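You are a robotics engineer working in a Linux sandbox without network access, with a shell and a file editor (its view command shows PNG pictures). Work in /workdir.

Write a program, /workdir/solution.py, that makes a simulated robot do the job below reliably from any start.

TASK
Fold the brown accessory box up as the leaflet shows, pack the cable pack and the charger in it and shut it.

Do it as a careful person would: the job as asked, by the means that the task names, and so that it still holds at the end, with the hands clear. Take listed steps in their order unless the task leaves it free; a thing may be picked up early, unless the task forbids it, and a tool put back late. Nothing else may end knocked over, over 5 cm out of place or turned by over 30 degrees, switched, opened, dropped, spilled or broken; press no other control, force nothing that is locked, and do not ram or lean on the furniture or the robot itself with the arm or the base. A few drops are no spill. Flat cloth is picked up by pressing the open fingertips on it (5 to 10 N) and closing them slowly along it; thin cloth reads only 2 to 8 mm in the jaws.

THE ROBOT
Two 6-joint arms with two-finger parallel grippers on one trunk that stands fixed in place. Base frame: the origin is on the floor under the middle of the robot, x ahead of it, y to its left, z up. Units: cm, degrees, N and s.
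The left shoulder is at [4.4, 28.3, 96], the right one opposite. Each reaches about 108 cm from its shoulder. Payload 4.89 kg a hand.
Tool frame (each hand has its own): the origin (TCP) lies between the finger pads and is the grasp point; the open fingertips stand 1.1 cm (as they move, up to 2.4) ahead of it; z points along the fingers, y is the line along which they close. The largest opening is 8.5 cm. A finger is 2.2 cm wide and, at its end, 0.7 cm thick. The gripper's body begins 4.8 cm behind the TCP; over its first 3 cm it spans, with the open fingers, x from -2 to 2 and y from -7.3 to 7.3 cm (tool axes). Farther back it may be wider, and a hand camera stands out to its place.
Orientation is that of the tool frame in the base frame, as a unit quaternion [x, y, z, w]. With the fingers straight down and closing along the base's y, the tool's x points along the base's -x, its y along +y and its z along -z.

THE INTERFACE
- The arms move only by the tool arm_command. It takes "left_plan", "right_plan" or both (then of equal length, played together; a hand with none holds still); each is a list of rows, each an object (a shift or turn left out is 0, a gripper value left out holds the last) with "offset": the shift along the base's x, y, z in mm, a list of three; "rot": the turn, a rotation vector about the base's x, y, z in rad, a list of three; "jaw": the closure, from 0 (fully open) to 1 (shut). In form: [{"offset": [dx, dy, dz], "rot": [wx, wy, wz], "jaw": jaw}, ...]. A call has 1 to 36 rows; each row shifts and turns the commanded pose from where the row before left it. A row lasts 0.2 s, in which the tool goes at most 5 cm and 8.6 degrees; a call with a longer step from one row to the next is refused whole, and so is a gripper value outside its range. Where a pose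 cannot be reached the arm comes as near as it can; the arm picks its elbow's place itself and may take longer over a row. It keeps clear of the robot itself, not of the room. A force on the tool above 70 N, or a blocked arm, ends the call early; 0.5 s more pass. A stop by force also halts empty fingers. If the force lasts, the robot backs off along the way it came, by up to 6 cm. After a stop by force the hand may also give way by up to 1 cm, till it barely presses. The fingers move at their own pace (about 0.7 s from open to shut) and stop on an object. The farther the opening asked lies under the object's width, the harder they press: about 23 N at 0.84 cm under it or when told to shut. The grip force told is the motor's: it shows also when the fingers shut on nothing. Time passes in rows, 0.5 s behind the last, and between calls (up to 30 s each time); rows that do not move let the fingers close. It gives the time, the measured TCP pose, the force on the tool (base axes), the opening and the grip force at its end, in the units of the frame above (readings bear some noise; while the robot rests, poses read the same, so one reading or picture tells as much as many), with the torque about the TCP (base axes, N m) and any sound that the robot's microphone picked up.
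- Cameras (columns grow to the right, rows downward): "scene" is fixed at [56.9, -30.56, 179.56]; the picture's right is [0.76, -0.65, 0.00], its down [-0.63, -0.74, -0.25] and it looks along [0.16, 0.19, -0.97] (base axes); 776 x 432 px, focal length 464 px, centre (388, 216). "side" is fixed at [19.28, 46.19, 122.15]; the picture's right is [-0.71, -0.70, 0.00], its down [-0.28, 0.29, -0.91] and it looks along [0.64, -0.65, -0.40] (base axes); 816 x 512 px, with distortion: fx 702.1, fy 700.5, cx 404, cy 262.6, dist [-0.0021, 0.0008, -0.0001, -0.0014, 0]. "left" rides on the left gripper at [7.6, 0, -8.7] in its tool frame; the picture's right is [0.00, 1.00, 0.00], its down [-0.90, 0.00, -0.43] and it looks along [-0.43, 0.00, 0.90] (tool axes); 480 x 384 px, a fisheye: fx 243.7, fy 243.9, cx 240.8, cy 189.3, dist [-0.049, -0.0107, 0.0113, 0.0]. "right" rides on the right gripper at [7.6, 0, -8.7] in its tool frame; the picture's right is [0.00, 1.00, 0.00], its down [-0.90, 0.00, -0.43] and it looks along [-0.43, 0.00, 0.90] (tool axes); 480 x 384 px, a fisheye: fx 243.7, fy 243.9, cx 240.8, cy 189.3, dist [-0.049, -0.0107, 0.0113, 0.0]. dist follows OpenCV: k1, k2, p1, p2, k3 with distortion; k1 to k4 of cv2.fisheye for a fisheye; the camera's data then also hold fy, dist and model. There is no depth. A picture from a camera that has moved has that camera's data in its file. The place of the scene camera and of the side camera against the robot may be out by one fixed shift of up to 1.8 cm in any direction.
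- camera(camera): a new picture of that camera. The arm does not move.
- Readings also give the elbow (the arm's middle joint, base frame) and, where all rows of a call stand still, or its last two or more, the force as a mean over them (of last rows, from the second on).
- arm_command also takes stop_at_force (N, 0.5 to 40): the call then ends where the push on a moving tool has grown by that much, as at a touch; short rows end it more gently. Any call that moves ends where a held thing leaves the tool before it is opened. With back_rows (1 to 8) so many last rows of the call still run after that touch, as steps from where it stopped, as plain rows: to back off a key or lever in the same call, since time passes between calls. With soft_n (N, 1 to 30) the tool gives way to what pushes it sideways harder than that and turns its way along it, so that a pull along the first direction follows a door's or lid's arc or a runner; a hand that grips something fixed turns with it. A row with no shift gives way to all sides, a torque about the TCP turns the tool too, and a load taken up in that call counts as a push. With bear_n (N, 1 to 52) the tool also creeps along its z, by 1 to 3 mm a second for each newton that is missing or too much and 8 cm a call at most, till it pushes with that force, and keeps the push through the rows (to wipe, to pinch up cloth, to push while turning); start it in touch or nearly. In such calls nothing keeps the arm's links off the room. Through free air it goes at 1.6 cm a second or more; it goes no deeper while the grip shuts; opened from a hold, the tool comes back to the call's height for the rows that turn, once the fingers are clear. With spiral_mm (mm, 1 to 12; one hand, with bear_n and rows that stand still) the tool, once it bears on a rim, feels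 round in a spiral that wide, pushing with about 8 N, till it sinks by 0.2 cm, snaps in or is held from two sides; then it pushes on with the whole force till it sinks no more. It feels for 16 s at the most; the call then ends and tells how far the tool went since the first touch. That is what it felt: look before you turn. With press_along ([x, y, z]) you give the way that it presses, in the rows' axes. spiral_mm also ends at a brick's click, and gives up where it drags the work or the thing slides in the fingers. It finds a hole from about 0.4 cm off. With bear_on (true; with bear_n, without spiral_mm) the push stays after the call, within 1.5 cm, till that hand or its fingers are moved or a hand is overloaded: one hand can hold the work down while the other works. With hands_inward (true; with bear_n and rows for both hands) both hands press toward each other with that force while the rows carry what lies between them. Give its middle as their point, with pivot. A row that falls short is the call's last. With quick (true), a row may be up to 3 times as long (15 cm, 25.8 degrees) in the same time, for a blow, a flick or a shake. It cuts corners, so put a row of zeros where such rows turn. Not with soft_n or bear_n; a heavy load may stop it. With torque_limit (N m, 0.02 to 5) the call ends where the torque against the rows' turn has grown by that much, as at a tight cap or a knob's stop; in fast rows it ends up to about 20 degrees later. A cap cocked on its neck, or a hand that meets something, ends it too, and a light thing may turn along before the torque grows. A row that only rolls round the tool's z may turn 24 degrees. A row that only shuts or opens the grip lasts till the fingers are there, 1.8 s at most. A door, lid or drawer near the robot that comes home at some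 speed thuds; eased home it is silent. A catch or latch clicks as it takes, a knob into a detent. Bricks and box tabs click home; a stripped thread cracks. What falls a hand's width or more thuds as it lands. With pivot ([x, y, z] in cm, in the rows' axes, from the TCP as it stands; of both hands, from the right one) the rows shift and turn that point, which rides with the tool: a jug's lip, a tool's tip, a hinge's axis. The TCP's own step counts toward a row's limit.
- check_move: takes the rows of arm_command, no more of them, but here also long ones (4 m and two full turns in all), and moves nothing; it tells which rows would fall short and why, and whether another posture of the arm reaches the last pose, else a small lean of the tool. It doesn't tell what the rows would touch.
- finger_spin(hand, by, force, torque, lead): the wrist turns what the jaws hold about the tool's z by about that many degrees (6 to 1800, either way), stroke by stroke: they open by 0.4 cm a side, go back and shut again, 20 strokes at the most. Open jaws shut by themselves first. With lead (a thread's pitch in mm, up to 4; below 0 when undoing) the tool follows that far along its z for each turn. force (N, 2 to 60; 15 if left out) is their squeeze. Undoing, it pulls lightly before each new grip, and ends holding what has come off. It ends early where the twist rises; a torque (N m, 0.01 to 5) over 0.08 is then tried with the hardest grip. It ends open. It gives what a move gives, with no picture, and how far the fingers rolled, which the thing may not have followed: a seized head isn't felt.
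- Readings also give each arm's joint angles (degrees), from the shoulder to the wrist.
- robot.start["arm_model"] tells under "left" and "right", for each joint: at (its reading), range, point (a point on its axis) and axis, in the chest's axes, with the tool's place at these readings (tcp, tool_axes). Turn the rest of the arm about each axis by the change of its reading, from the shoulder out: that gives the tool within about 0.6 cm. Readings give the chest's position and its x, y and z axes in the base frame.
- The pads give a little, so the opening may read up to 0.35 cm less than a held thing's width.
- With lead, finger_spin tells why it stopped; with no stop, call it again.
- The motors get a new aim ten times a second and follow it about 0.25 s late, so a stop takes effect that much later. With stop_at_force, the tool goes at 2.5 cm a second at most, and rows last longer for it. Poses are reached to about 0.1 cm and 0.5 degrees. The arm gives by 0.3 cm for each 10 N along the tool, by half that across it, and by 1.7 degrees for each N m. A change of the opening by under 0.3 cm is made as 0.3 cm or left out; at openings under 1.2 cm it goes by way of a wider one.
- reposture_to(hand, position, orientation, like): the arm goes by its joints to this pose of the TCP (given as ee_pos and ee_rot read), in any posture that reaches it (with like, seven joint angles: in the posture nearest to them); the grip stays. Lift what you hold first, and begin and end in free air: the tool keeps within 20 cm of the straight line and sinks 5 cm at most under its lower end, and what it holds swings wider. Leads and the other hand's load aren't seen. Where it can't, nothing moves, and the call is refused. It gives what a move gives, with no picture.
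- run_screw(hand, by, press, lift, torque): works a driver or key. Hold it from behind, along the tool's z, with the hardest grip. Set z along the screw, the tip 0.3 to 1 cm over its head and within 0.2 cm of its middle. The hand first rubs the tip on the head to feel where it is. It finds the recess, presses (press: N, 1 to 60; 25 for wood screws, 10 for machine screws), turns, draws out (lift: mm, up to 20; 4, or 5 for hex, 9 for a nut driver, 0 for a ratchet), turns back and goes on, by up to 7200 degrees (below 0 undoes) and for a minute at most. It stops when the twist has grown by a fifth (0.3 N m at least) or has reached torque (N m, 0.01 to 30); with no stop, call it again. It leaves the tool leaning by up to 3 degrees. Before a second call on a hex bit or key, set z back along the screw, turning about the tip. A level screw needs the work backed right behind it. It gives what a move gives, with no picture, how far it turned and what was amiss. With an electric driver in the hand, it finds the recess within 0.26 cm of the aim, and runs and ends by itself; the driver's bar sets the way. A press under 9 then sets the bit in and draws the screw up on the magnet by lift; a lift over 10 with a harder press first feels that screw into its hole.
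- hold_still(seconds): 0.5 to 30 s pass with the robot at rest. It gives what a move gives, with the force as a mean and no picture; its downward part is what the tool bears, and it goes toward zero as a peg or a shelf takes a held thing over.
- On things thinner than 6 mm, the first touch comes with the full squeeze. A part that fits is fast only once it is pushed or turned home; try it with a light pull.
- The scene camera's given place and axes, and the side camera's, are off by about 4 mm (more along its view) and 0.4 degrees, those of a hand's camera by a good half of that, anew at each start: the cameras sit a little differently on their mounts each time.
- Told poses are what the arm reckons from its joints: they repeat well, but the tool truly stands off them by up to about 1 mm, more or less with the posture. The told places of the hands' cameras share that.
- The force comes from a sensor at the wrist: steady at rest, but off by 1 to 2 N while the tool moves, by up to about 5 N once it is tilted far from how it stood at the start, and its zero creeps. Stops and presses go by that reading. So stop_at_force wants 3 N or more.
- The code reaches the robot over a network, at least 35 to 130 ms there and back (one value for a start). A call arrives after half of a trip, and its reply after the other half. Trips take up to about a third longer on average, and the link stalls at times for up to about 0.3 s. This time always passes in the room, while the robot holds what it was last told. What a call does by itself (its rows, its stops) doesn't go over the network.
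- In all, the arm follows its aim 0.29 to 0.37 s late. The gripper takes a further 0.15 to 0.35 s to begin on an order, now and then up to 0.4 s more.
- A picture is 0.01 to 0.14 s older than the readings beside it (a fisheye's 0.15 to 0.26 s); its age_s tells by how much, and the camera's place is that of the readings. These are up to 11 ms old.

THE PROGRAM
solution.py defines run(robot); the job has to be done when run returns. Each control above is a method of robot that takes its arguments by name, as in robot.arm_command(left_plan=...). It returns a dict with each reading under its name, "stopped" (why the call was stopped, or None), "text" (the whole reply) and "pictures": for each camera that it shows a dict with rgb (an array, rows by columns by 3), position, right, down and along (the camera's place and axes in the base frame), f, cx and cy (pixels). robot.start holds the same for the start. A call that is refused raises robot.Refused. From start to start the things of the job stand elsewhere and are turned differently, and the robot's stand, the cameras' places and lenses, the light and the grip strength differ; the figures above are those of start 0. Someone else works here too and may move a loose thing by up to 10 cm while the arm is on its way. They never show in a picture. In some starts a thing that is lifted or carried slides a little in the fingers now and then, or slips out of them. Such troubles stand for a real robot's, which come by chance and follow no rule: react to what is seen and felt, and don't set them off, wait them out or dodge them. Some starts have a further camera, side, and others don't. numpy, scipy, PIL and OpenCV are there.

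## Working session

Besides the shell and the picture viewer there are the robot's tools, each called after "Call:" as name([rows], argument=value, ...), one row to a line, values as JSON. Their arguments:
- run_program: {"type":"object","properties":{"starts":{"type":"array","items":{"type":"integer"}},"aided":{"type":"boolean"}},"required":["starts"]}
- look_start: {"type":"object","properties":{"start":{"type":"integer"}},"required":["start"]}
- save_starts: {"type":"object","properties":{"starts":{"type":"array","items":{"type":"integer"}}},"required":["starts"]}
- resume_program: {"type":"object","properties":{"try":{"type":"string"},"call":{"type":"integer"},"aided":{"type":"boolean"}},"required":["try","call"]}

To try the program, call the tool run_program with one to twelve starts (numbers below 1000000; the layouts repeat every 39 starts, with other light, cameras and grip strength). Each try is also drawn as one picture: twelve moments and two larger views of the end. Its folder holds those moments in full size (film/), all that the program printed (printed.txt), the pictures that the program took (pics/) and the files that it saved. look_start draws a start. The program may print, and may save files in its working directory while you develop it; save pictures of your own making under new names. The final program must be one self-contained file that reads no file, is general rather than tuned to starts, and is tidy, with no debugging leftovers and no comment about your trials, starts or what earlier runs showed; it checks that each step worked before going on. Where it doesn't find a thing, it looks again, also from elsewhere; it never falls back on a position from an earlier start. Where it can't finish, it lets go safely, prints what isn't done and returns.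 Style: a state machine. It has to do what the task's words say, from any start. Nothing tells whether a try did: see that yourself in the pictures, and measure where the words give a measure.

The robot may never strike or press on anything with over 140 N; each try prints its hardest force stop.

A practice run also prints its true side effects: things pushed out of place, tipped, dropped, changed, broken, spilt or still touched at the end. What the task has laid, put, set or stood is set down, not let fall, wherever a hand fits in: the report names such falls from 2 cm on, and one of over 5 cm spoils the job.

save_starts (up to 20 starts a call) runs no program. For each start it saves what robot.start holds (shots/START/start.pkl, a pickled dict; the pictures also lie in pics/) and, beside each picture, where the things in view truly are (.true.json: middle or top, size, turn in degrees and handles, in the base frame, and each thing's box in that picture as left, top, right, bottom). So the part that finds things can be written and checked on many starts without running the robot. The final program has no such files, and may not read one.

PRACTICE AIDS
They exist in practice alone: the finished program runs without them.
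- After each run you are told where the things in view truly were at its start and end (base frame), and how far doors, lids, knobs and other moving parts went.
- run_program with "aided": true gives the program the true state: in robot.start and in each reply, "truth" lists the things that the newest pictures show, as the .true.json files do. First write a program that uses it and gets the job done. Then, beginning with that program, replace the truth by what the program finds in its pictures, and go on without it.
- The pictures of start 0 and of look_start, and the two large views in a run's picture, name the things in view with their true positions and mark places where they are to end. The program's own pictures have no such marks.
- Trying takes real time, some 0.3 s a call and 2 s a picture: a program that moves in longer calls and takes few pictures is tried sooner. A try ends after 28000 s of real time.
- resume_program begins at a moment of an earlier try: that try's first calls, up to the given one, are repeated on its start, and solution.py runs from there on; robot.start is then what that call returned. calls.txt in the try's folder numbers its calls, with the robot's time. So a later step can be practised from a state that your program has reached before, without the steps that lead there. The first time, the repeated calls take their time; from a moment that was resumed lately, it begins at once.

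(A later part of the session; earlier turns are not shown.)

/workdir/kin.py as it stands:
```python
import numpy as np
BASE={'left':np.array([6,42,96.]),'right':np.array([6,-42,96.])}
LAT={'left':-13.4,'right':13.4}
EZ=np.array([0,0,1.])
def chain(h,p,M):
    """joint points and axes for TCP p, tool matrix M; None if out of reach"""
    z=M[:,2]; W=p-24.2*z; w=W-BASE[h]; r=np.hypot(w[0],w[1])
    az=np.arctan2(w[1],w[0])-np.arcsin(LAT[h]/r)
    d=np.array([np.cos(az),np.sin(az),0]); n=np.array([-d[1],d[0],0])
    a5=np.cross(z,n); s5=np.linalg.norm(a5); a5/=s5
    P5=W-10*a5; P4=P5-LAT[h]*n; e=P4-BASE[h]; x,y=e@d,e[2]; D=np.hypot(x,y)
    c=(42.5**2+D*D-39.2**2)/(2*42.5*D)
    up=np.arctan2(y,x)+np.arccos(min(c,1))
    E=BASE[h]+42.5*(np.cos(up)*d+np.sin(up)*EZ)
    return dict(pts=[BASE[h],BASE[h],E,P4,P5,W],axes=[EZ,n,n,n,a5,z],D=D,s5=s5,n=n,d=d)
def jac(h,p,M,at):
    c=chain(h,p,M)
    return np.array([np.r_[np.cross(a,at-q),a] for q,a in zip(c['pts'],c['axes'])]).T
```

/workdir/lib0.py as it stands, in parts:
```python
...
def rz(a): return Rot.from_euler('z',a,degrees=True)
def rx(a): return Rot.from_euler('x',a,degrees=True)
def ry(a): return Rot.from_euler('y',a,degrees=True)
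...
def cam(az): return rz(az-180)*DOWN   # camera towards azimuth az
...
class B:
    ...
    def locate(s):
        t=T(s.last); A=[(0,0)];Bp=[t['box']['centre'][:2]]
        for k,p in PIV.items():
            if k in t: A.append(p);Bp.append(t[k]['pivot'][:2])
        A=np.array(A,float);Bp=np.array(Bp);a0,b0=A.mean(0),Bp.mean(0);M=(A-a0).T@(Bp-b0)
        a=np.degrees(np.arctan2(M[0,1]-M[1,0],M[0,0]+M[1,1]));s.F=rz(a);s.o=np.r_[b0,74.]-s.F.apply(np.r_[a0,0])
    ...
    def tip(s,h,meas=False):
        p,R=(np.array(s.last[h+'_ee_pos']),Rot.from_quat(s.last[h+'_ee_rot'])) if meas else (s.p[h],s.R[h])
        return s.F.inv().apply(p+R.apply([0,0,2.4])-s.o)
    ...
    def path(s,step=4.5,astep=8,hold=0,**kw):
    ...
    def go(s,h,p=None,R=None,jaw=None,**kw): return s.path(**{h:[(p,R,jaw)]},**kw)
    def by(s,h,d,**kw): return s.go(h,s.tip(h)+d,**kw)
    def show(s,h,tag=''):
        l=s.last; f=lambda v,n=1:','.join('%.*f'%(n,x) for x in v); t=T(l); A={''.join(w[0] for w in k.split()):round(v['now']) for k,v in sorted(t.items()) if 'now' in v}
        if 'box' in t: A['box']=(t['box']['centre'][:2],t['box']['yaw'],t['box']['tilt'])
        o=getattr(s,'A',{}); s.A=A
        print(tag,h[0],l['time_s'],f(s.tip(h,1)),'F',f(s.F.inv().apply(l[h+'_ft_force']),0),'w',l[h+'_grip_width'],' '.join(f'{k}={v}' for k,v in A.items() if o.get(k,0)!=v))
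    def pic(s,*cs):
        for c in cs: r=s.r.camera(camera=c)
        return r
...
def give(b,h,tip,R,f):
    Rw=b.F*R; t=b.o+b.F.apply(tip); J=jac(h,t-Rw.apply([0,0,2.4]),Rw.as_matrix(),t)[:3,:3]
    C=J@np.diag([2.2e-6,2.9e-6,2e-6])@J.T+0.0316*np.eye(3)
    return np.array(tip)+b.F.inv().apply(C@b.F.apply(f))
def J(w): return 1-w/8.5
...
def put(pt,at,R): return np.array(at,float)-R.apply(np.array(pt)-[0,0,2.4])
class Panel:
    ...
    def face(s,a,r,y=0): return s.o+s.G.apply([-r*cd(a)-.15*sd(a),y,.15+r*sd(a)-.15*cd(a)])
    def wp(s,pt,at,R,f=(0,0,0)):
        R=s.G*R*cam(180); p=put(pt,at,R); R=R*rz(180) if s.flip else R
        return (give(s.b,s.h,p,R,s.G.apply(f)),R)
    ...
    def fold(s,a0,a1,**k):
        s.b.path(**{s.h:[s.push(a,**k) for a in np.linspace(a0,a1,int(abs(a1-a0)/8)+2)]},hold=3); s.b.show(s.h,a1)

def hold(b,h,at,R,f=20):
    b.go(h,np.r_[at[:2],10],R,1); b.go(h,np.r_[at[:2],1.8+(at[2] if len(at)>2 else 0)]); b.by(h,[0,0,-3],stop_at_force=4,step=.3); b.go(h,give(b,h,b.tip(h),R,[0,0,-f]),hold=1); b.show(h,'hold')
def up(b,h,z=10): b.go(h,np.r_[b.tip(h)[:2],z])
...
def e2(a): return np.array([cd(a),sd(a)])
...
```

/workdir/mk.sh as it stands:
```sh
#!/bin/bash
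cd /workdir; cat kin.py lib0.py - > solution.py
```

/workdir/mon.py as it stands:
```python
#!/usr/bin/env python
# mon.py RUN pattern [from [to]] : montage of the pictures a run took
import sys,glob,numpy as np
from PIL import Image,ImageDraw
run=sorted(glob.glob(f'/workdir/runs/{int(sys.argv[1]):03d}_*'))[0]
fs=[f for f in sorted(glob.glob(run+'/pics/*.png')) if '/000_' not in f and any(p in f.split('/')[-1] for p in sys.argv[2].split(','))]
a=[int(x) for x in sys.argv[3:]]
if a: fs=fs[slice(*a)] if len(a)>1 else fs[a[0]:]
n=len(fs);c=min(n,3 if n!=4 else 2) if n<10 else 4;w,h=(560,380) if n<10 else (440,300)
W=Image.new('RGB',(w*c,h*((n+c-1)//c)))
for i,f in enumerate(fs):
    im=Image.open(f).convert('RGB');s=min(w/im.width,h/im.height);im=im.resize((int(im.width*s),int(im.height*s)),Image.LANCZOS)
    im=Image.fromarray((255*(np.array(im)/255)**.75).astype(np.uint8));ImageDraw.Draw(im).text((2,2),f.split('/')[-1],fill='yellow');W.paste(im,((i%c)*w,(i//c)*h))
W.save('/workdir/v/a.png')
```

View /workdir/v/a.png

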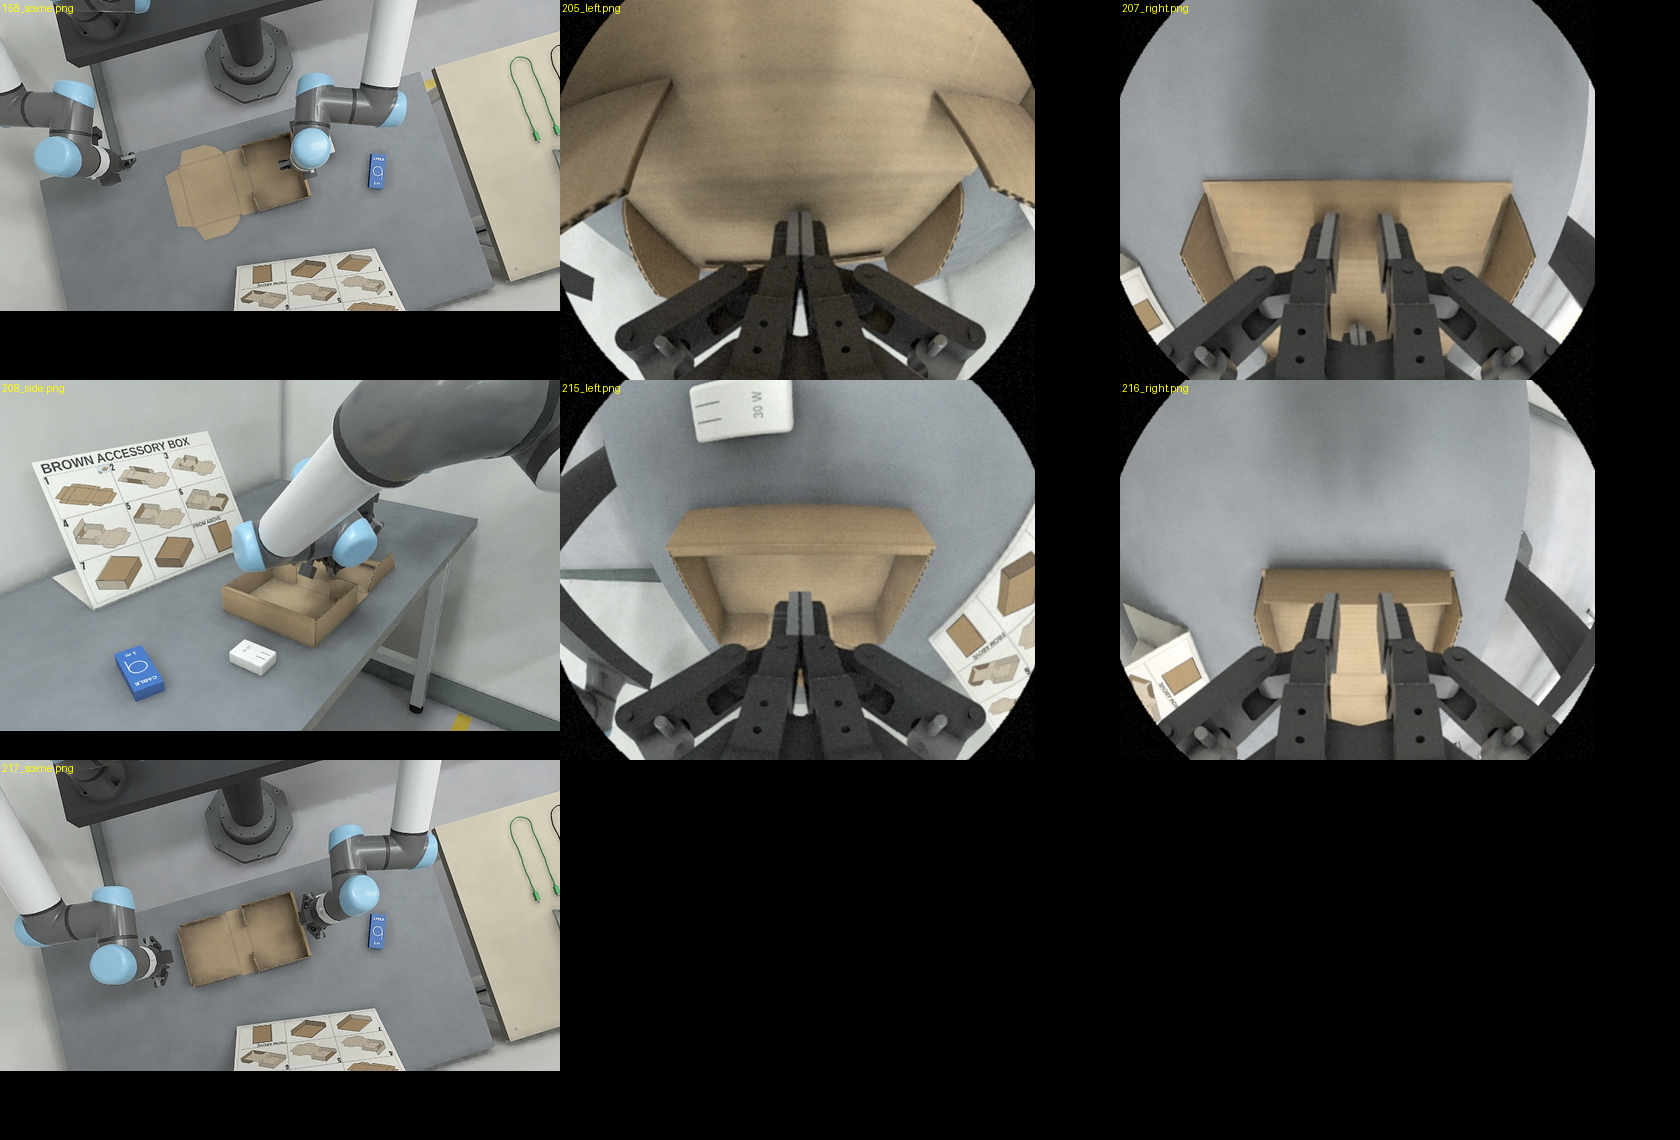

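View /workdir/start0/pics/000_scene.png

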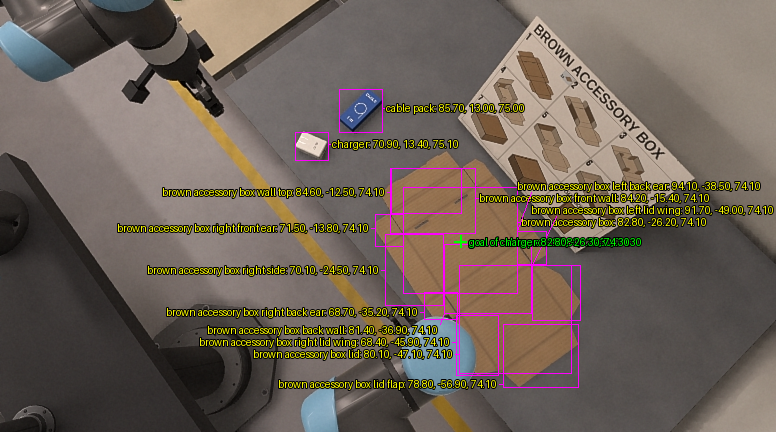

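```bash
cd /workdir && cat >> lib0.py <<'E'
def lidpt(a,t,r):
    h1=np.array([-8.15,.15])+5.3*e2(180-a); return h1+r*e2(180-a-t)+.15*e2(270-a-t)
def lidpush(b,a,t,r,lean,F=2):
    R=rx(lean)*cam(270)
    return (give(b,R_,put([-1.1,0,2.4],[0,*lidpt(a,t,r)],R),R,[0,*(F*e2(90-a-t))]),R)
def lidlift(b):
    s=Panel(b,R_,(0,-8.15),90,20.75)
    c1=[-1.1,-1.7,2.4];c2=[-1.1,1.7,2.0]
    p,R=s.wp(c1,s.face(0,s.r+.6,-1.7),rz(3))
    b.go(s.h,p+[0,0,9],R,J(2)); b.go(s.h,p+[0,0,1]); b.go(s.h,p)
    W=[s.wp(c1,s.face(0,s.r,-1.7),rz(3)),s.wp(c1,s.face(0,s.r,-1.7),rz(3),[6,0,-1]),
           s.wp(c1,s.face(.8,s.r,-1.7),rx(-4)*rz(3),[6,0,.5]),s.wp(c1,s.face(1.6,s.r,-1.7),rx(-8)*rz(3),[6,0,1]),s.wp(c1,s.face(1.6,s.r,-1.7),rx(-8),[6,0,1])]
    W+=[s.wp(c2,s.face(a,s.r,1.7),rz(-3)*rx(-8),[5,0,0]) for a in(2,6,10)]
    b.path(right=W,step=.8); b.show(R_)
    W=[s.wp(c2,s.face(a,s.r,1.7),rz(-3)*rx(-8),[5,0,0]) for a in(14,18,24,30)]
    b.path(right=W,step=.8); b.show(R_)
    W=[s.wp([-1.1,0,2.4-m],s.face(a,s.r),ry(-l),[3,0,0]) for a,m,l in((40,.6,15),(50,1.2,25),(60,1.8,30),(70,2,30))]
    b.path(right=W,step=.8); b.show(R_)
E
./mk.sh <<'E'
def run(robot):
    b=B(robot); b.last=dict(b.last,truth=b.pic('scene')['truth']); b.locate(); b.show(L)
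    hold(b,L,[0,7.0,5.6],rx(-30)*cam(90),25)
    lidlift(b); b.pic('side')
    for a,t,lean in((80,0,28),(90,5,25),(90,25,15),(90,45,5),(90,60,0)):
        b.path(right=[lidpush(b,a,t,13.3,lean)],step=.8); b.show(R_,(a,t))
    b.pic('side','left')
    b.go(L,[0,16,9]); b.show(L)
    for t in(66,70,74,78,82,86,90):
        b.path(right=[lidpush(b,90,t,13.3,0)],step=.4,stop_at_force=12); b.show(R_,t)
        if t==74: b.pic('side','left')
    b.path(right=[lidpush(b,90,90,13.3,0,12)],step=.4); b.show(R_,t)
    robot.hold_still(seconds=6); b.pic('side')
    up(b,R_,8); b.show(R_);up(b,R_,15); b.show(R_); b.pic('side','left','right')
E
```

```text
(no output)
```

Call:
resume_program(try="runs/028_start19", call=171, aided=true)

```text
start 19: the program ran to its end; ended at 423 s after 37 calls; force stops 0; side effects: ab box flap is still touched; picture: runs/029_start19/film.png
truly, at the start (base frame, cm): brown accessory box middle [67.8, -17.6, 74.1], turned -178.0 degrees; cable pack middle [75.3, 26.3, 75.0], turned 67.0 degrees; brown accessory box inside top [67.8, -17.7, 74.3], turned -178.0 degrees; charger middle [62.7, 13.4, 75.1], turned 91.0 degrees; brown accessory box lid middle [68.5, -38.7, 74.1], turned to 0.0 degrees (shut 90.0, open 0.0); brown accessory box back wall middle [68.2, -28.4, 74.1], turned to -0.0 degrees (shut 90.0, open 0.0); brown accessory box lid flap middle [68.9, -48.5, 74.1], turned to 0.0 degrees (shut 90.0, open 0.0); brown accessory box right lid wing middle [56.8, -39.4, 74.1], turned to 0.0 degrees (shut 90.0, open 0.0); brown accessory box left lid wing middle [80.3, -38.6, 74.1], turned to 0.0 degrees (shut 90.0, open 0.0); brown accessory box right back ear middle [55.4, -28.8, 74.1], turned to 0.0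 degrees (shut 90.0, open 0.0); brown accessory box left back ear middle [80.9, -27.8, 74.1], turned to 0.0 degrees (shut 90.0, open 0.0); brown accessory box right side middle [54.9, -18.0, 74.1], turned to 0.0 degrees (shut 90.0, open 0.0); brown accessory box left side middle [80.6, -17.1, 74.1], turned to 0.0 degrees (shut 90.0, open 0.0); brown accessory box inner wall middle [67.1, -0.8, 74.1], turned to -0.0 degrees (shut 90.0, open 0.0); brown accessory box wall top middle [67.2, -3.8, 74.1], turned to -0.0 degrees (shut 90.0, open 0.0); brown accessory box front wall middle [67.3, -6.7, 74.1], turned to -0.0 degrees (shut 90.0, open 0.0)
truly, at the end (base frame, cm): brown accessory box middle [66.5, -3.7, 74.1], turned 180.0 degrees; cable pack middle [75.3, 26.3, 75.0], turned 67.0 degrees; brown accessory box inside top [66.5, -3.9, 74.3], turned 180.0 degrees; charger middle [62.7, 13.4, 75.1], turned 91.0 degrees; brown accessory box lid flap middle [66.5, 0.2, 87.2], turned to 100.2 degrees (shut 90.0, open 0.0); brown accessory box lid middle [66.5, -6.7, 84.3], turned to 58.8 degrees (shut 90.0, open 0.0); brown accessory box wall top middle [66.6, 4.1, 79.4], turned to 91.4 degrees (shut 90.0, open 0.0); brown accessory box front wall middle [66.6, 4.5, 76.8], turned to 89.5 degrees (shut 90.0, open 0.0); brown accessory box inner wall middle [66.5, 3.7, 76.8], turned to 87.8 degrees (shut 90.0, open 0.0); brown accessory box right lid wing middle [56.9, -5.1, 82.9], turned to 93.9 degrees (shut 90.0, open 0.0); brown accessory box left lid wing middle [76.0, -5.3, 82.9], turned to 94.9 degrees (shut 90.0, open 0.0); brown accessory box right side middle [56.4, -3.6, 76.8], turned to 91.3 degrees (shut 90.0, open 0.0); brown accessory box left side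 middle [76.6, -3.8, 76.8], turned to 89.8 degrees (shut 90.0, open 0.0); brown accessory box back wall middle [66.4, -12.3, 76.8], turned to 81.7 degrees (shut 90.0, open 0.0); brown accessory box right back ear middle [59.3, -11.5, 76.7], turned to 89.3 degrees (shut 90.0, open 0.0); brown accessory box left back ear middle [73.7, -11.6, 76.8], turned to 89.1 degrees (shut 90.0, open 0.0)
truly, parts that move: brown accessory box lid turns from 90 (shut) to 0 (open) degrees: 0 at the start, -0.1 to 92.1 on the way, 58.8 at the end; brown accessory box back wall turns from 90 (shut) to 0 (open) degrees: -0 at the start, -0.5 to 90.5 on the way, 81.7 at the end; brown accessory box lid flap turns from 90 (shut) to 0 (open) degrees: 0 at the start, 0 to 169.2 on the way, 100.2 at the end; brown accessory box right lid wing turns from 90 (shut) to 0 (open) degrees: 0 at the start, 0 to 158.8 on the way, 93.9 at the end; brown accessory box left lid wing turns from 90 (shut) to 0 (open) degrees: 0 at the start, 0 to 160.7 on the way, 94.9 at the end; brown accessory box right back ear turns from 90 (shut) to 0 (open) degrees: 0 at the start, 0 to 90 on the way, 89.3 at the end; brown accessory box left back ear turns from 90 (shut) to 0 (open) degrees: 0 at the start, 0 to 90 on the way, 89.1 at the end; brown accessory box right side turns from 90 (shut) to 0 (open) degrees: 0 at the start, 0 to 91.3 on the way, 91.3 at the end
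 l 376.0 -0.1,7.8,10.0 F 0,0,1 w 0.0 fw=90 iw=88 lbe=85 llw=95 ls=90 lf=100 rbe=88 rlw=94 rs=91 wt=91 box=([66.5, -3.8], 180.0, 0)
hold l 380.8 0.0,7.0,6.1 F 1,-0,25 w 0.0 
 r 386.2 -0.1,-29.7,3.4 F 0,-2,-0 w 1.99 bw=6 l=5
 r 388.9 -0.1,-27.3,10.3 F -0,-2,1 w 1.99 bw=17 l=14 box=([66.5, -3.7], 180.0, 2)
 r 393.1 -0.1,-15.3,17.4 F 2,-1,0 w 1.99 bw=60 lbe=88 l=15 rbe=89 box=([66.5, -3.7], 180.0, 1)
(80, 0) r 394.6 -0.1,-12.5,18.0 F 1,-1,0 w 1.99 bw=70 l=14 box=([66.5, -3.7], 180.0, 0)
(90, 5) r 396.4 -0.2,-8.1,18.4 F 1,-1,0 w 1.99 bw=84 lbe=89 l=13 box=([66.5, -3.7], 180.0, 1)
(90, 25) r 398.5 -0.1,-3.7,17.4 F 1,-1,1 w 1.99 bw=90 lbe=90 l=23 rbe=90
(90, 45) r 400.5 -0.2,0.0,15.0 F 1,-1,1 w 1.99 l=44
(90, 60) r 402.2 -0.2,2.2,12.3 F 1,-1,2 w 1.99 l=59 box=([66.5, -3.7], 180.0, 0)
 l 403.7 -0.1,16.0,9.0 F 0,-0,1 w 0.0 box=([66.5, -3.5], 180.0, 13)
66 r 405.1 -0.2,2.9,11.0 F 1,-0,2 w 1.99 l=66 box=([66.5, -3.4], 180.0, 14)
70 r 406.4 -0.1,3.2,10.1 F 0,1,2 w 1.99 l=70 box=([66.5, -3.7], 180.0, 0)
74 r 407.6 -0.1,3.5,9.2 F 1,0,2 w 1.99 l=74
78 r 409.8 -0.2,3.8,8.4 F 0,-0,1 w 1.99 l=77
82 r 411.1 -0.2,4.0,7.5 F 0,1,1 w 1.99 l=81
86 r 412.3 -0.2,4.1,6.5 F -0,-0,2 w 1.99 l=86
90 r 413.5 -0.2,4.1,5.6 F 0,1,1 w 1.99 l=90
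90 r 414.6 -0.3,4.1,5.1 F -0,-0,2 w 1.99 l=92
 r 422.1 -0.2,4.1,8.1 F 0,-0,1 w 1.99 bw=87 lbe=89 l=83
 r 423.2 -0.3,4.1,15.2 F -0,1,2 w 1.99 bw=82 l=59 rbe=89
```

```bash
cd /workdir && tail -16 runs/029_start19/calls.txt; sed -n 108,135p runs/028_start19/calls.txt; python mon.py 29 side,left,right
```

```text
193 406.4 s arm_command
194 407.6 s arm_command
195 407.7 s camera
196 407.8 s camera
197 409.8 s arm_command
198 411.1 s arm_command
199 412.3 s arm_command
200 413.5 s arm_command
201 414.6 s arm_command
202 421.1 s hold_still
203 421.2 s camera
204 422.1 s arm_command
205 423.2 s arm_command
206 423.3 s camera
207 423.4 s camera
208 423.4 s camera
108 246.0 s arm_command
109 247.0 s arm_command
110 253.6 s hold_still
111 254.6 s arm_command
112 255.8 s arm_command
113 258.9 s arm_command
114 262.8 s arm_command
115 263.8 s arm_command
116 266.0 s arm_command
117 269.5 s arm_command
118 271.5 s arm_command
119 272.5 s arm_command
120 272.6 s camera
121 275.8 s arm_command
122 278.1 s arm_command
123 279.5 s arm_command
124 280.5 s arm_command
125 282.2 s arm_command
126 283.3 s arm_command
127 284.7 s arm_command
128 285.7 s arm_command
129 286.6 s arm_command
130 291.2 s arm_command
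131 294.4 s arm_command
132 301.0 s hold_still
133 304.4 s arm_command
134 305.3 s arm_command
135 307.1 s arm_command
```

View /workdir/v/a.png

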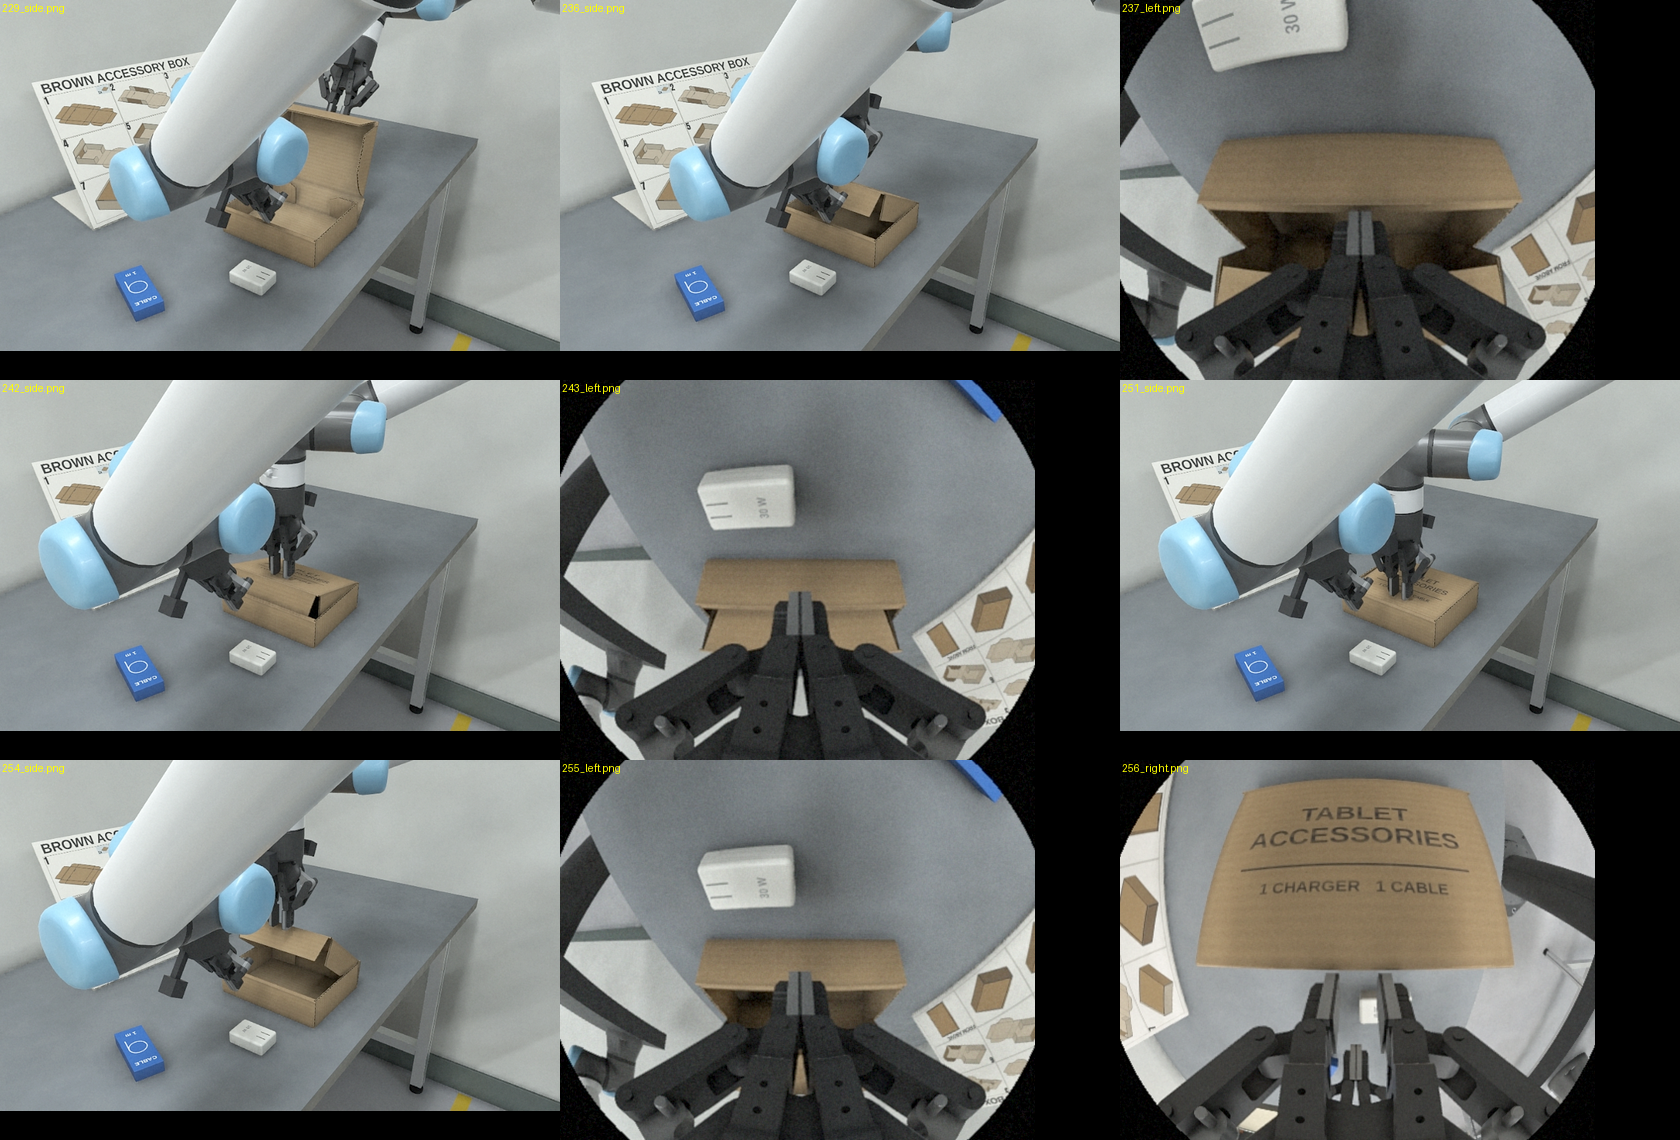

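```bash
cd /workdir && ./mk.sh <<'E'
def run(robot):
    b=B(robot); b.last=dict(b.last,truth=b.pic('scene')['truth']); b.locate(); b.show(R_)
    for i in range(4):
        b.by(R_,[0,0,-.25],hold=1); b.show(R_)
    robot.hold_still(seconds=30)
    up(b,R_,8); b.show(R_);up(b,R_,19); b.show(R_); b.last=robot.hold_still(seconds=5); b.show(R_)
E
```

```text
(no output)
```

Call:
resume_program(try="runs/029_start19", call=201, aided=true)

```text
start 19: the program ran to its end; ended at 457 s after 9 calls; force stops 0; side effects: none; picture: runs/030_start19/film.png
truly, at the start (base frame, cm): brown accessory box middle [67.8, -17.6, 74.1], turned -178.0 degrees; cable pack middle [75.3, 26.3, 75.0], turned 67.0 degrees; brown accessory box inside top [67.8, -17.7, 74.3], turned -178.0 degrees; charger middle [62.7, 13.4, 75.1], turned 91.0 degrees; brown accessory box lid middle [68.5, -38.7, 74.1], turned to 0.0 degrees (shut 90.0, open 0.0); brown accessory box back wall middle [68.2, -28.4, 74.1], turned to -0.0 degrees (shut 90.0, open 0.0); brown accessory box lid flap middle [68.9, -48.5, 74.1], turned to 0.0 degrees (shut 90.0, open 0.0); brown accessory box right lid wing middle [56.8, -39.4, 74.1], turned to 0.0 degrees (shut 90.0, open 0.0); brown accessory box left lid wing middle [80.3, -38.6, 74.1], turned to 0.0 degrees (shut 90.0, open 0.0); brown accessory box right back ear middle [55.4, -28.8, 74.1], turned to 0.0 degrees (shut 90.0, open 0.0); brown accessory box left back ear middle [80.9, -27.8, 74.1], turned to 0.0 degrees (shut 90.0, open 0.0); brown accessory box right side middle [54.9, -18.0, 74.1], turned to 0.0 degrees (shut 90.0, open 0.0); brown accessory box left side middle [80.6, -17.1, 74.1], turned to 0.0 degrees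 (shut 90.0, open 0.0); brown accessory box inner wall middle [67.1, -0.8, 74.1], turned to -0.0 degrees (shut 90.0, open 0.0); brown accessory box wall top middle [67.2, -3.8, 74.1], turned to -0.0 degrees (shut 90.0, open 0.0); brown accessory box front wall middle [67.3, -6.7, 74.1], turned to -0.0 degrees (shut 90.0, open 0.0)
truly, at the end (base frame, cm): brown accessory box middle [66.5, -3.7, 74.1], turned 180.0 degrees; cable pack middle [75.3, 26.3, 75.0], turned 67.0 degrees; brown accessory box inside top [66.5, -3.9, 74.3], turned 180.0 degrees; charger middle [62.7, 13.4, 75.1], turned 91.0 degrees; brown accessory box lid flap middle [66.5, -9.1, 92.0], turned to 100.4 degrees (shut 90.0, open 0.0); brown accessory box wall top middle [66.6, 4.1, 79.4], turned to 91.4 degrees (shut 90.0, open 0.0); brown accessory box front wall middle [66.6, 4.5, 76.8], turned to 89.5 degrees (shut 90.0, open 0.0); brown accessory box inner wall middle [66.6, 3.8, 76.8], turned to 87.8 degrees (shut 90.0, open 0.0); brown accessory box lid middle [66.5, -13.2, 85.6], turned to 55.4 degrees (shut 90.0, open 0.0); brown accessory box right lid wing middle [56.9, -11.1, 85.4], turned to 93.1 degrees (shut 90.0, open 0.0); brown accessory box left lid wing middle [76.0, -11.2, 85.4], turned to 95.0 degrees (shut 90.0, open 0.0); brown accessory box right side middle [56.4, -3.6, 76.8], turned to 91.3 degrees (shut 90.0, open 0.0); brown accessory box left side middle [76.7, -3.8, 76.8], turned to 89.8 degrees (shut 90.0, open 0.0); brown accessory box right back ear middle [59.3, -11.6, 76.7], turned to 88.3 degrees (shut 90.0, open 0.0); brown accessory box left back ear middle [73.7, -11.7, 76.8], turned to 87.1 degrees (shut 90.0, open 0.0); brown accessory box back wall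 middle [66.4, -13.6, 76.2], turned to 50.2 degrees (shut 90.0, open 0.0)
truly, parts that move: brown accessory box lid turns from 90 (shut) to 0 (open) degrees: 0 at the start, 0 to 92.5 on the way, 55.4 at the end; brown accessory box back wall turns from 90 (shut) to 0 (open) degrees: -0 at the start, -0.1 to 90.5 on the way, 50.2 at the end; brown accessory box lid flap turns from 90 (shut) to 0 (open) degrees: 0 at the start, 0 to 103.4 on the way, 100.4 at the end; brown accessory box right lid wing turns from 90 (shut) to 0 (open) degrees: 0 at the start, 0 to 94 on the way, 93.1 at the end; brown accessory box left lid wing turns from 90 (shut) to 0 (open) degrees: 0 at the start, 0 to 95.1 on the way, 95 at the end; brown accessory box right back ear turns from 90 (shut) to 0 (open) degrees: 0 at the start, 0 to 90 on the way, 88.3 at the end; brown accessory box left back ear turns from 90 (shut) to 0 (open) degrees: 0 at the start, 0 to 90.1 on the way, 87.1 at the end; brown accessory box right side turns from 90 (shut) to 0 (open) degrees: 0 at the start, 0 to 91.3 on the way, 91.3 at the end
 r 414.6 -0.3,4.1,5.1 F -0,-0,2 w 1.99 bw=90 fw=90 iw=88 lbe=90 llw=95 ls=90 l=92 lf=100 rbe=90 rlw=94 rs=91 wt=91 box=([66.5, -3.7], 180.0, 0)
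 r 415.7 -0.3,4.1,5.0 F -1,-0,5 w 1.99 
 r 416.7 -0.3,4.1,5.0 F -2,-1,9 w 1.99 
 r 417.8 -0.3,4.1,5.0 F -3,-2,15 w 2.03 
 r 418.8 -0.3,4.1,5.0 F -4,-2,19 w 2.07 lf=101
 r 450.2 -0.2,4.1,8.0 F 1,0,0 w 1.99 bw=87 lbe=89 l=83 lf=100 rlw=93
 r 451.4 -0.3,4.1,19.0 F -0,0,-0 w 1.99 bw=50 lbe=87 l=55 rbe=88
 r 457.0 -0.3,4.1,19.0 F 0,1,0 w 1.99
```

```bash
cd /workdir && python -c "
import numpy as np,cv2
from PIL import Image
m=np.load('blank_med.npy');print(m.shape,m.dtype,m.max())
m=m.astype(float); m=(255*(m-m.min())/(np.percentile(m,99.5)-m.min())).clip(0,255).astype(np.uint8)
c=m[(23+7)*20:,:]
c=cv2.resize(c,None,fx=2,fy=2,interpolation=cv2.INTER_CUBIC)
for u in range(-18,18):
  for v in range(-36,-7): cv2.circle(c,((u+18)*40,(-7-v)*40),2 if u%5==0 and v%5==0 else 0,(255,0,0),-1)
Image.fromarray(c).save('v/a.png')"
```

```text
(1200, 760, 3) float64 214.54055309295654
```

View /workdir/v/a.png

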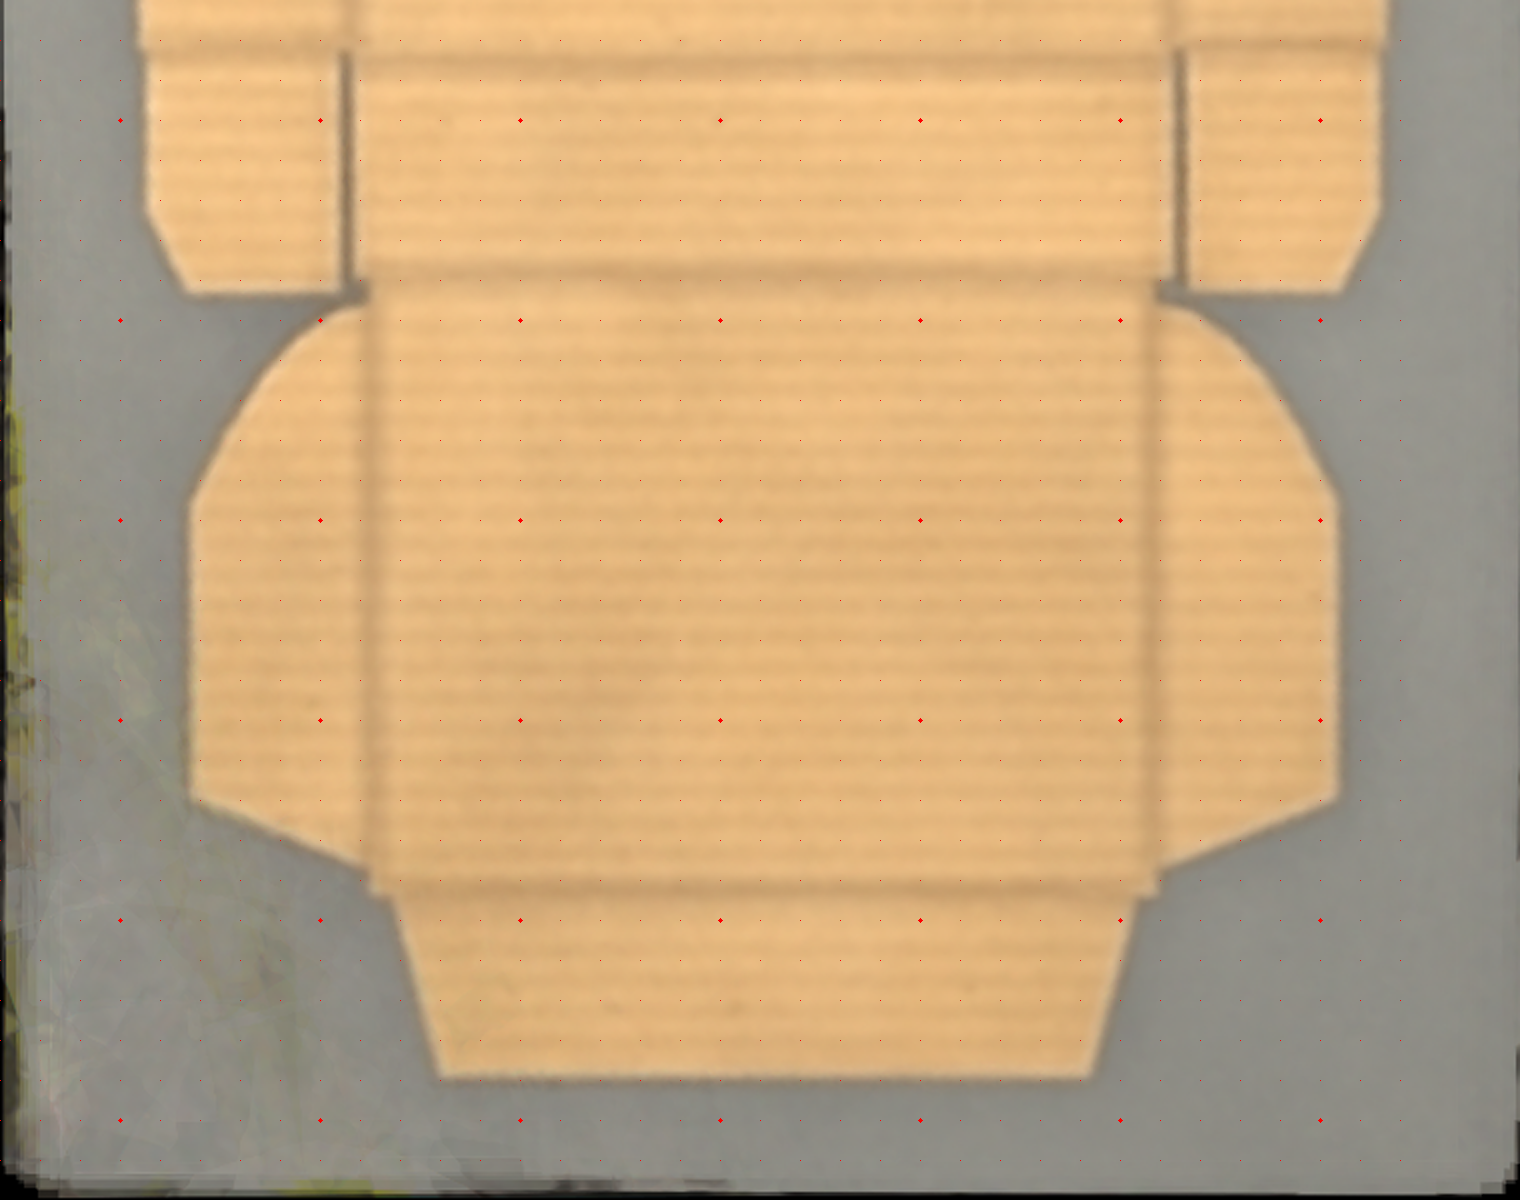

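```bash
cd /workdir && grep -n "356.9" runs/028_start19/calls.txt; cat >> lib0.py <<'E'
def flappt(t,f,r,a=90):
    h=np.array([-8.15,.15])+5.3*e2(180-a)+15.31*e2(180-a-t); return h+r*e2(180-a-t-f)+.15*e2(270-a-t-f)
def tuck(b,t,f,F,r=2.8,lean=20):
    R=rx(-lean)*cam(90)
    return (give(b,L,put([-1.1,0,2.4],[0,*flappt(t,f,r)],R),R,[0,*(F*e2(190))]),R)
E
./mk.sh <<'E'
def run(robot):
    b=B(robot); b.last=dict(b.last,truth=b.pic('scene')['truth']); b.locate(); b.show(L)
    w=Panel(b,R_,(0,-28.76),90,4.55); w.fold(90,125); w.fold(125,55,f=0); b.by(R_,[0,-1.5,0]); up(b,R_); b.show(R_)
    up(b,L,10)
    hold(b,L,[0,7.0,5.8],rx(-42)*cam(90),25)
    lidlift(b)
    for a,t,r,lean in((80,0,13.3,30),(80,12,13.3,35),(80,12,4.5,38),(90,10,4.5,35),(90,25,4.5,30),(90,40,4.5,25),(90,52,4.5,25)):
        b.path(right=[lidpush(b,a,t,r,lean,20/r)],step=.8); b.show(R_,(a,t))
    b.pic('side','left')
    b.by(L,[0,0,1.2]); b.go(L,[0,15,9]); b.show(L)
    p,R=tuck(b,42,68,0); b.path(left=[([0,15,p[2]],R),(p,R)]); b.show(L)
    b.path(left=[tuck(b,t,68,0) for t in(48,54,58)],step=.5); b.show(L)
    b.path(left=[tuck(b,63,72,1)],step=.5); b.show(L)
    R=rx(20)*cam(270)
    b.by(R_,[0,-.5,1]); b.go(R_,put([1.1,0,2.4],[0,-7.9,7],R),R,1,hold=2); b.by(R_,[0,0,-2.5],stop_at_force=5,step=.3); b.show(R_); b.go(R_,give(b,R_,b.tip(R_),R,[0,3,-20])); b.show(R_)
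    b.pic('side','left')
    for t,f,F in((65,82,3),(67,92,5),(69,103,7),(73,103,7),(77,102,7)):
        b.path(left=[tuck(b,t,f,F)],step=.3); b.show(L,(t,f))
    b.pic('side','left')
    b.by(L,[0,1.5,0],step=.3); b.show(L,'rel'); up(b,L,12); b.go(L,[0,5,12]); b.show(L)
    for z in (8,7,6.5,6): b.go(L,[0,5,z],step=.4); b.show(L)
    robot.hold_still(seconds=6); up(b,L,12); b.show(L); up(b,R_,12); b.show(R_); b.last=robot.hold_still(seconds=20); b.show(R_); b.pic('side','left','right')
E
```

```text
161:161 356.9 s arm_command
```

Call:
resume_program(try="runs/028_start19", call=161, aided=true)

```text
start 19: the program ran to its end; ended at 454 s after 57 calls; force stops 0; side effects: none; picture: runs/031_start19/film.png
truly, at the start (base frame, cm): brown accessory box middle [67.8, -17.6, 74.1], turned -178.0 degrees; cable pack middle [75.3, 26.3, 75.0], turned 67.0 degrees; brown accessory box inside top [67.8, -17.7, 74.3], turned -178.0 degrees; charger middle [62.7, 13.4, 75.1], turned 91.0 degrees; brown accessory box lid middle [68.5, -38.7, 74.1], turned to 0.0 degrees (shut 90.0, open 0.0); brown accessory box back wall middle [68.2, -28.4, 74.1], turned to -0.0 degrees (shut 90.0, open 0.0); brown accessory box lid flap middle [68.9, -48.5, 74.1], turned to 0.0 degrees (shut 90.0, open 0.0); brown accessory box right lid wing middle [56.8, -39.4, 74.1], turned to 0.0 degrees (shut 90.0, open 0.0); brown accessory box left lid wing middle [80.3, -38.6, 74.1], turned to 0.0 degrees (shut 90.0, open 0.0); brown accessory box right back ear middle [55.4, -28.8, 74.1], turned to 0.0 degrees (shut 90.0, open 0.0); brown accessory box left back ear middle [80.9, -27.8, 74.1], turned to 0.0 degrees (shut 90.0, open 0.0); brown accessory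 box right side middle [54.9, -18.0, 74.1], turned to 0.0 degrees (shut 90.0, open 0.0); brown accessory box left side middle [80.6, -17.1, 74.1], turned to 0.0 degrees (shut 90.0, open 0.0); brown accessory box inner wall middle [67.1, -0.8, 74.1], turned to -0.0 degrees (shut 90.0, open 0.0); brown accessory box wall top middle [67.2, -3.8, 74.1], turned to -0.0 degrees (shut 90.0, open 0.0); brown accessory box front wall middle [67.3, -6.7, 74.1], turned to -0.0 degrees (shut 90.0, open 0.0)
truly, at the end (base frame, cm): brown accessory box middle [66.5, -3.8, 74.2], turned 180.0 degrees; cable pack middle [75.3, 26.3, 75.0], turned 67.0 degrees; brown accessory box inside top [66.5, -4.0, 74.3], turned 180.0 degrees; charger middle [62.7, 13.4, 75.1], turned 91.0 degrees; brown accessory box wall top middle [66.5, 4.1, 79.4], turned to 91.5 degrees (shut 90.0, open 0.0); brown accessory box inner wall middle [66.5, 3.7, 76.8], turned to 87.7 degrees (shut 90.0, open 0.0); brown accessory box front wall middle [66.5, 4.4, 76.8], turned to 89.5 degrees (shut 90.0, open 0.0); brown accessory box right back ear middle [59.3, -11.7, 76.7], turned to 88.0 degrees (shut 90.0, open 0.0); brown accessory box left back ear middle [73.7, -11.9, 76.8], turned to 84.8 degrees (shut 90.0, open 0.0); brown accessory box back wall middle [66.4, -14.6, 74.2], turned to -0.0 degrees (shut 90.0, open 0.0); brown accessory box right side middle [56.4, -3.7, 76.8], turned to 91.3 degrees (shut 90.0, open 0.0); brown accessory box left side middle [76.6, -3.8, 76.8], turned to 90.0 degrees (shut 90.0, open 0.0); brown accessory box lid middle [66.4, -24.9, 74.1], turned to 0.0 degrees (shut 90.0, open 0.0); brown accessory box right lid wing middle [56.8, -25.2, 76.2], turned to 94.0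 degrees (shut 90.0, open 0.0); brown accessory box left lid wing middle [75.9, -25.3, 76.2], turned to 95.1 degrees (shut 90.0, open 0.0); brown accessory box lid flap middle [66.3, -34.6, 75.0], turned to 22.1 degrees (shut 90.0, open 0.0)
truly, parts that move: brown accessory box lid turns from 90 (shut) to 0 (open) degrees: 0 at the start, -0.4 to 0.3 on the way, 0 at the end; brown accessory box back wall turns from 90 (shut) to 0 (open) degrees: -0 at the start, -0.5 to 0.3 on the way, -0 at the end; brown accessory box lid flap turns from 90 (shut) to 0 (open) degrees: 0 at the start, 0 to 125.1 on the way, 22.1 at the end; brown accessory box right lid wing turns from 90 (shut) to 0 (open) degrees: 0 at the start, 0 to 158.8 on the way, 94 at the end; brown accessory box left lid wing turns from 90 (shut) to 0 (open) degrees: 0 at the start, 0 to 160.7 on the way, 95.1 at the end; brown accessory box right back ear turns from 90 (shut) to 0 (open) degrees: 0 at the start, 0 to 88.1 on the way, 88 at the end; brown accessory box left back ear turns from 90 (shut) to 0 (open) degrees: 0 at the start, 0 to 84.8 on the way, 84.8 at the end; brown accessory box right side turns from 90 (shut) to 0 (open) degrees: 0 at the start, 0 to 91.3 on the way, 91.3 at the end
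 l 356.9 0.0,-17.0,0.8 F 1,1,24 w 0.0 fw=90 iw=88 lbe=85 llw=95 ls=90 lf=91 rbe=88 rlw=94 rs=91 wt=91 box=([66.5, -3.8], 180.0, 0)
125 r 359.4 -0.0,-28.0,3.0 F 0,-2,4 w 1.99 lf=125
55 r 362.6 -0.1,-31.9,2.8 F 1,1,0 w 1.99 lf=65
 r 364.5 -0.0,-33.5,10.0 F 0,1,-0 w 1.99 
hold l 371.2 -0.0,7.0,6.3 F -2,1,26 w 0.0 
 r 376.8 -0.1,-29.6,3.5 F -1,1,0 w 1.99 lf=22 wt=92
 r 379.4 -0.1,-27.2,10.3 F -0,0,0 w 1.99 
 r 383.6 -0.1,-15.3,17.4 F 1,0,-0 w 1.99 
(80, 0) r 385.1 -0.1,-12.4,18.0 F 2,0,-1 w 1.99 
(80, 12) r 386.5 -0.1,-9.6,18.1 F 2,1,-0 w 1.99 
(80, 12) r 389.5 -0.1,-9.8,9.3 F 2,0,-0 w 1.99 
(90, 10) r 390.8 -0.1,-8.3,9.4 F 1,1,-0 w 1.99 
(90, 25) r 391.8 -0.1,-7.2,9.1 F 1,0,0 w 1.99 
(90, 40) r 392.9 -0.1,-6.3,8.5 F 1,0,0 w 1.99 
(90, 52) r 393.9 -0.2,-5.6,7.8 F 1,0,0 w 1.99 
 l 395.9 0.0,15.1,9.0 F -0,0,1 w 0.0 
 l 397.7 -0.0,5.8,15.7 F 0,1,1 w 0.0 
 l 400.6 0.0,8.2,11.7 F -1,0,1 w 0.0 
 l 402.0 0.0,8.6,10.2 F 0,1,1 w 0.0 
 r 406.7 -0.1,-6.9,4.9 F 1,1,1 w 0.0 
 r 407.5 -0.2,-6.8,4.0 F 0,1,1 w 0.0 
(65, 82) l 409.1 0.0,8.3,9.3 F 0,1,1 w 0.0 
(67, 92) l 410.4 -0.0,8.0,8.5 F 0,1,0 w 0.0 
(69, 103) l 411.6 -0.0,7.5,7.8 F 1,1,0 w 0.0 
(73, 103) l 413.0 0.0,7.6,6.8 F 1,1,0 w 0.0 
(77, 102) l 414.5 -0.0,7.8,5.7 F 0,0,1 w 0.0 
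rel l 416.5 0.0,9.2,5.8 F 0,0,1 w 0.0 
 l 418.3 -0.0,5.0,12.0 F -0,1,0 w 0.0 
 l 421.0 0.0,5.0,8.1 F 0,0,1 w 0.0 
 l 422.2 0.0,5.0,7.1 F -0,0,1 w 0.0 
 l 423.2 0.0,5.0,6.5 F -0,1,1 w 0.0 
 l 424.3 0.0,5.0,6.0 F -0,1,1 w 0.0 
 l 431.9 0.0,5.1,12.0 F 0,-0,1 w 0.0 
 r 433.0 -0.2,-6.8,12.1 F 1,1,0 w 0.0 
 r 453.6 -0.2,-6.8,12.0 F 1,0,-0 w 0.0
```

```bash
cd /workdir && head -12 runs/031_start19/printed.txt; python mon.py 31 side,left,right
```

```text
 l 356.9 0.0,-17.0,0.8 F 1,1,24 w 0.0 fw=90 iw=88 lbe=85 llw=95 ls=90 lf=91 rbe=88 rlw=94 rs=91 wt=91 box=([66.5, -3.8], 180.0, 0)
125 r 359.4 -0.0,-28.0,3.0 F 0,-2,4 w 1.99 lf=125
55 r 362.6 -0.1,-31.9,2.8 F 1,1,0 w 1.99 lf=65
 r 364.5 -0.0,-33.5,10.0 F 0,1,-0 w 1.99 
hold l 371.2 -0.0,7.0,6.3 F -2,1,26 w 0.0 
 r 376.8 -0.1,-29.6,3.5 F -1,1,0 w 1.99 lf=22 wt=92
 r 379.4 -0.1,-27.2,10.3 F -0,0,0 w 1.99 
 r 383.6 -0.1,-15.3,17.4 F 1,0,-0 w 1.99 
(80, 0) r 385.1 -0.1,-12.4,18.0 F 2,0,-1 w 1.99 
(80, 12) r 386.5 -0.1,-9.6,18.1 F 2,1,-0 w 1.99 
(80, 12) r 389.5 -0.1,-9.8,9.3 F 2,0,-0 w 1.99 
(90, 10) r 390.8 -0.1,-8.3,9.4 F 1,1,-0 w 1.99 
```

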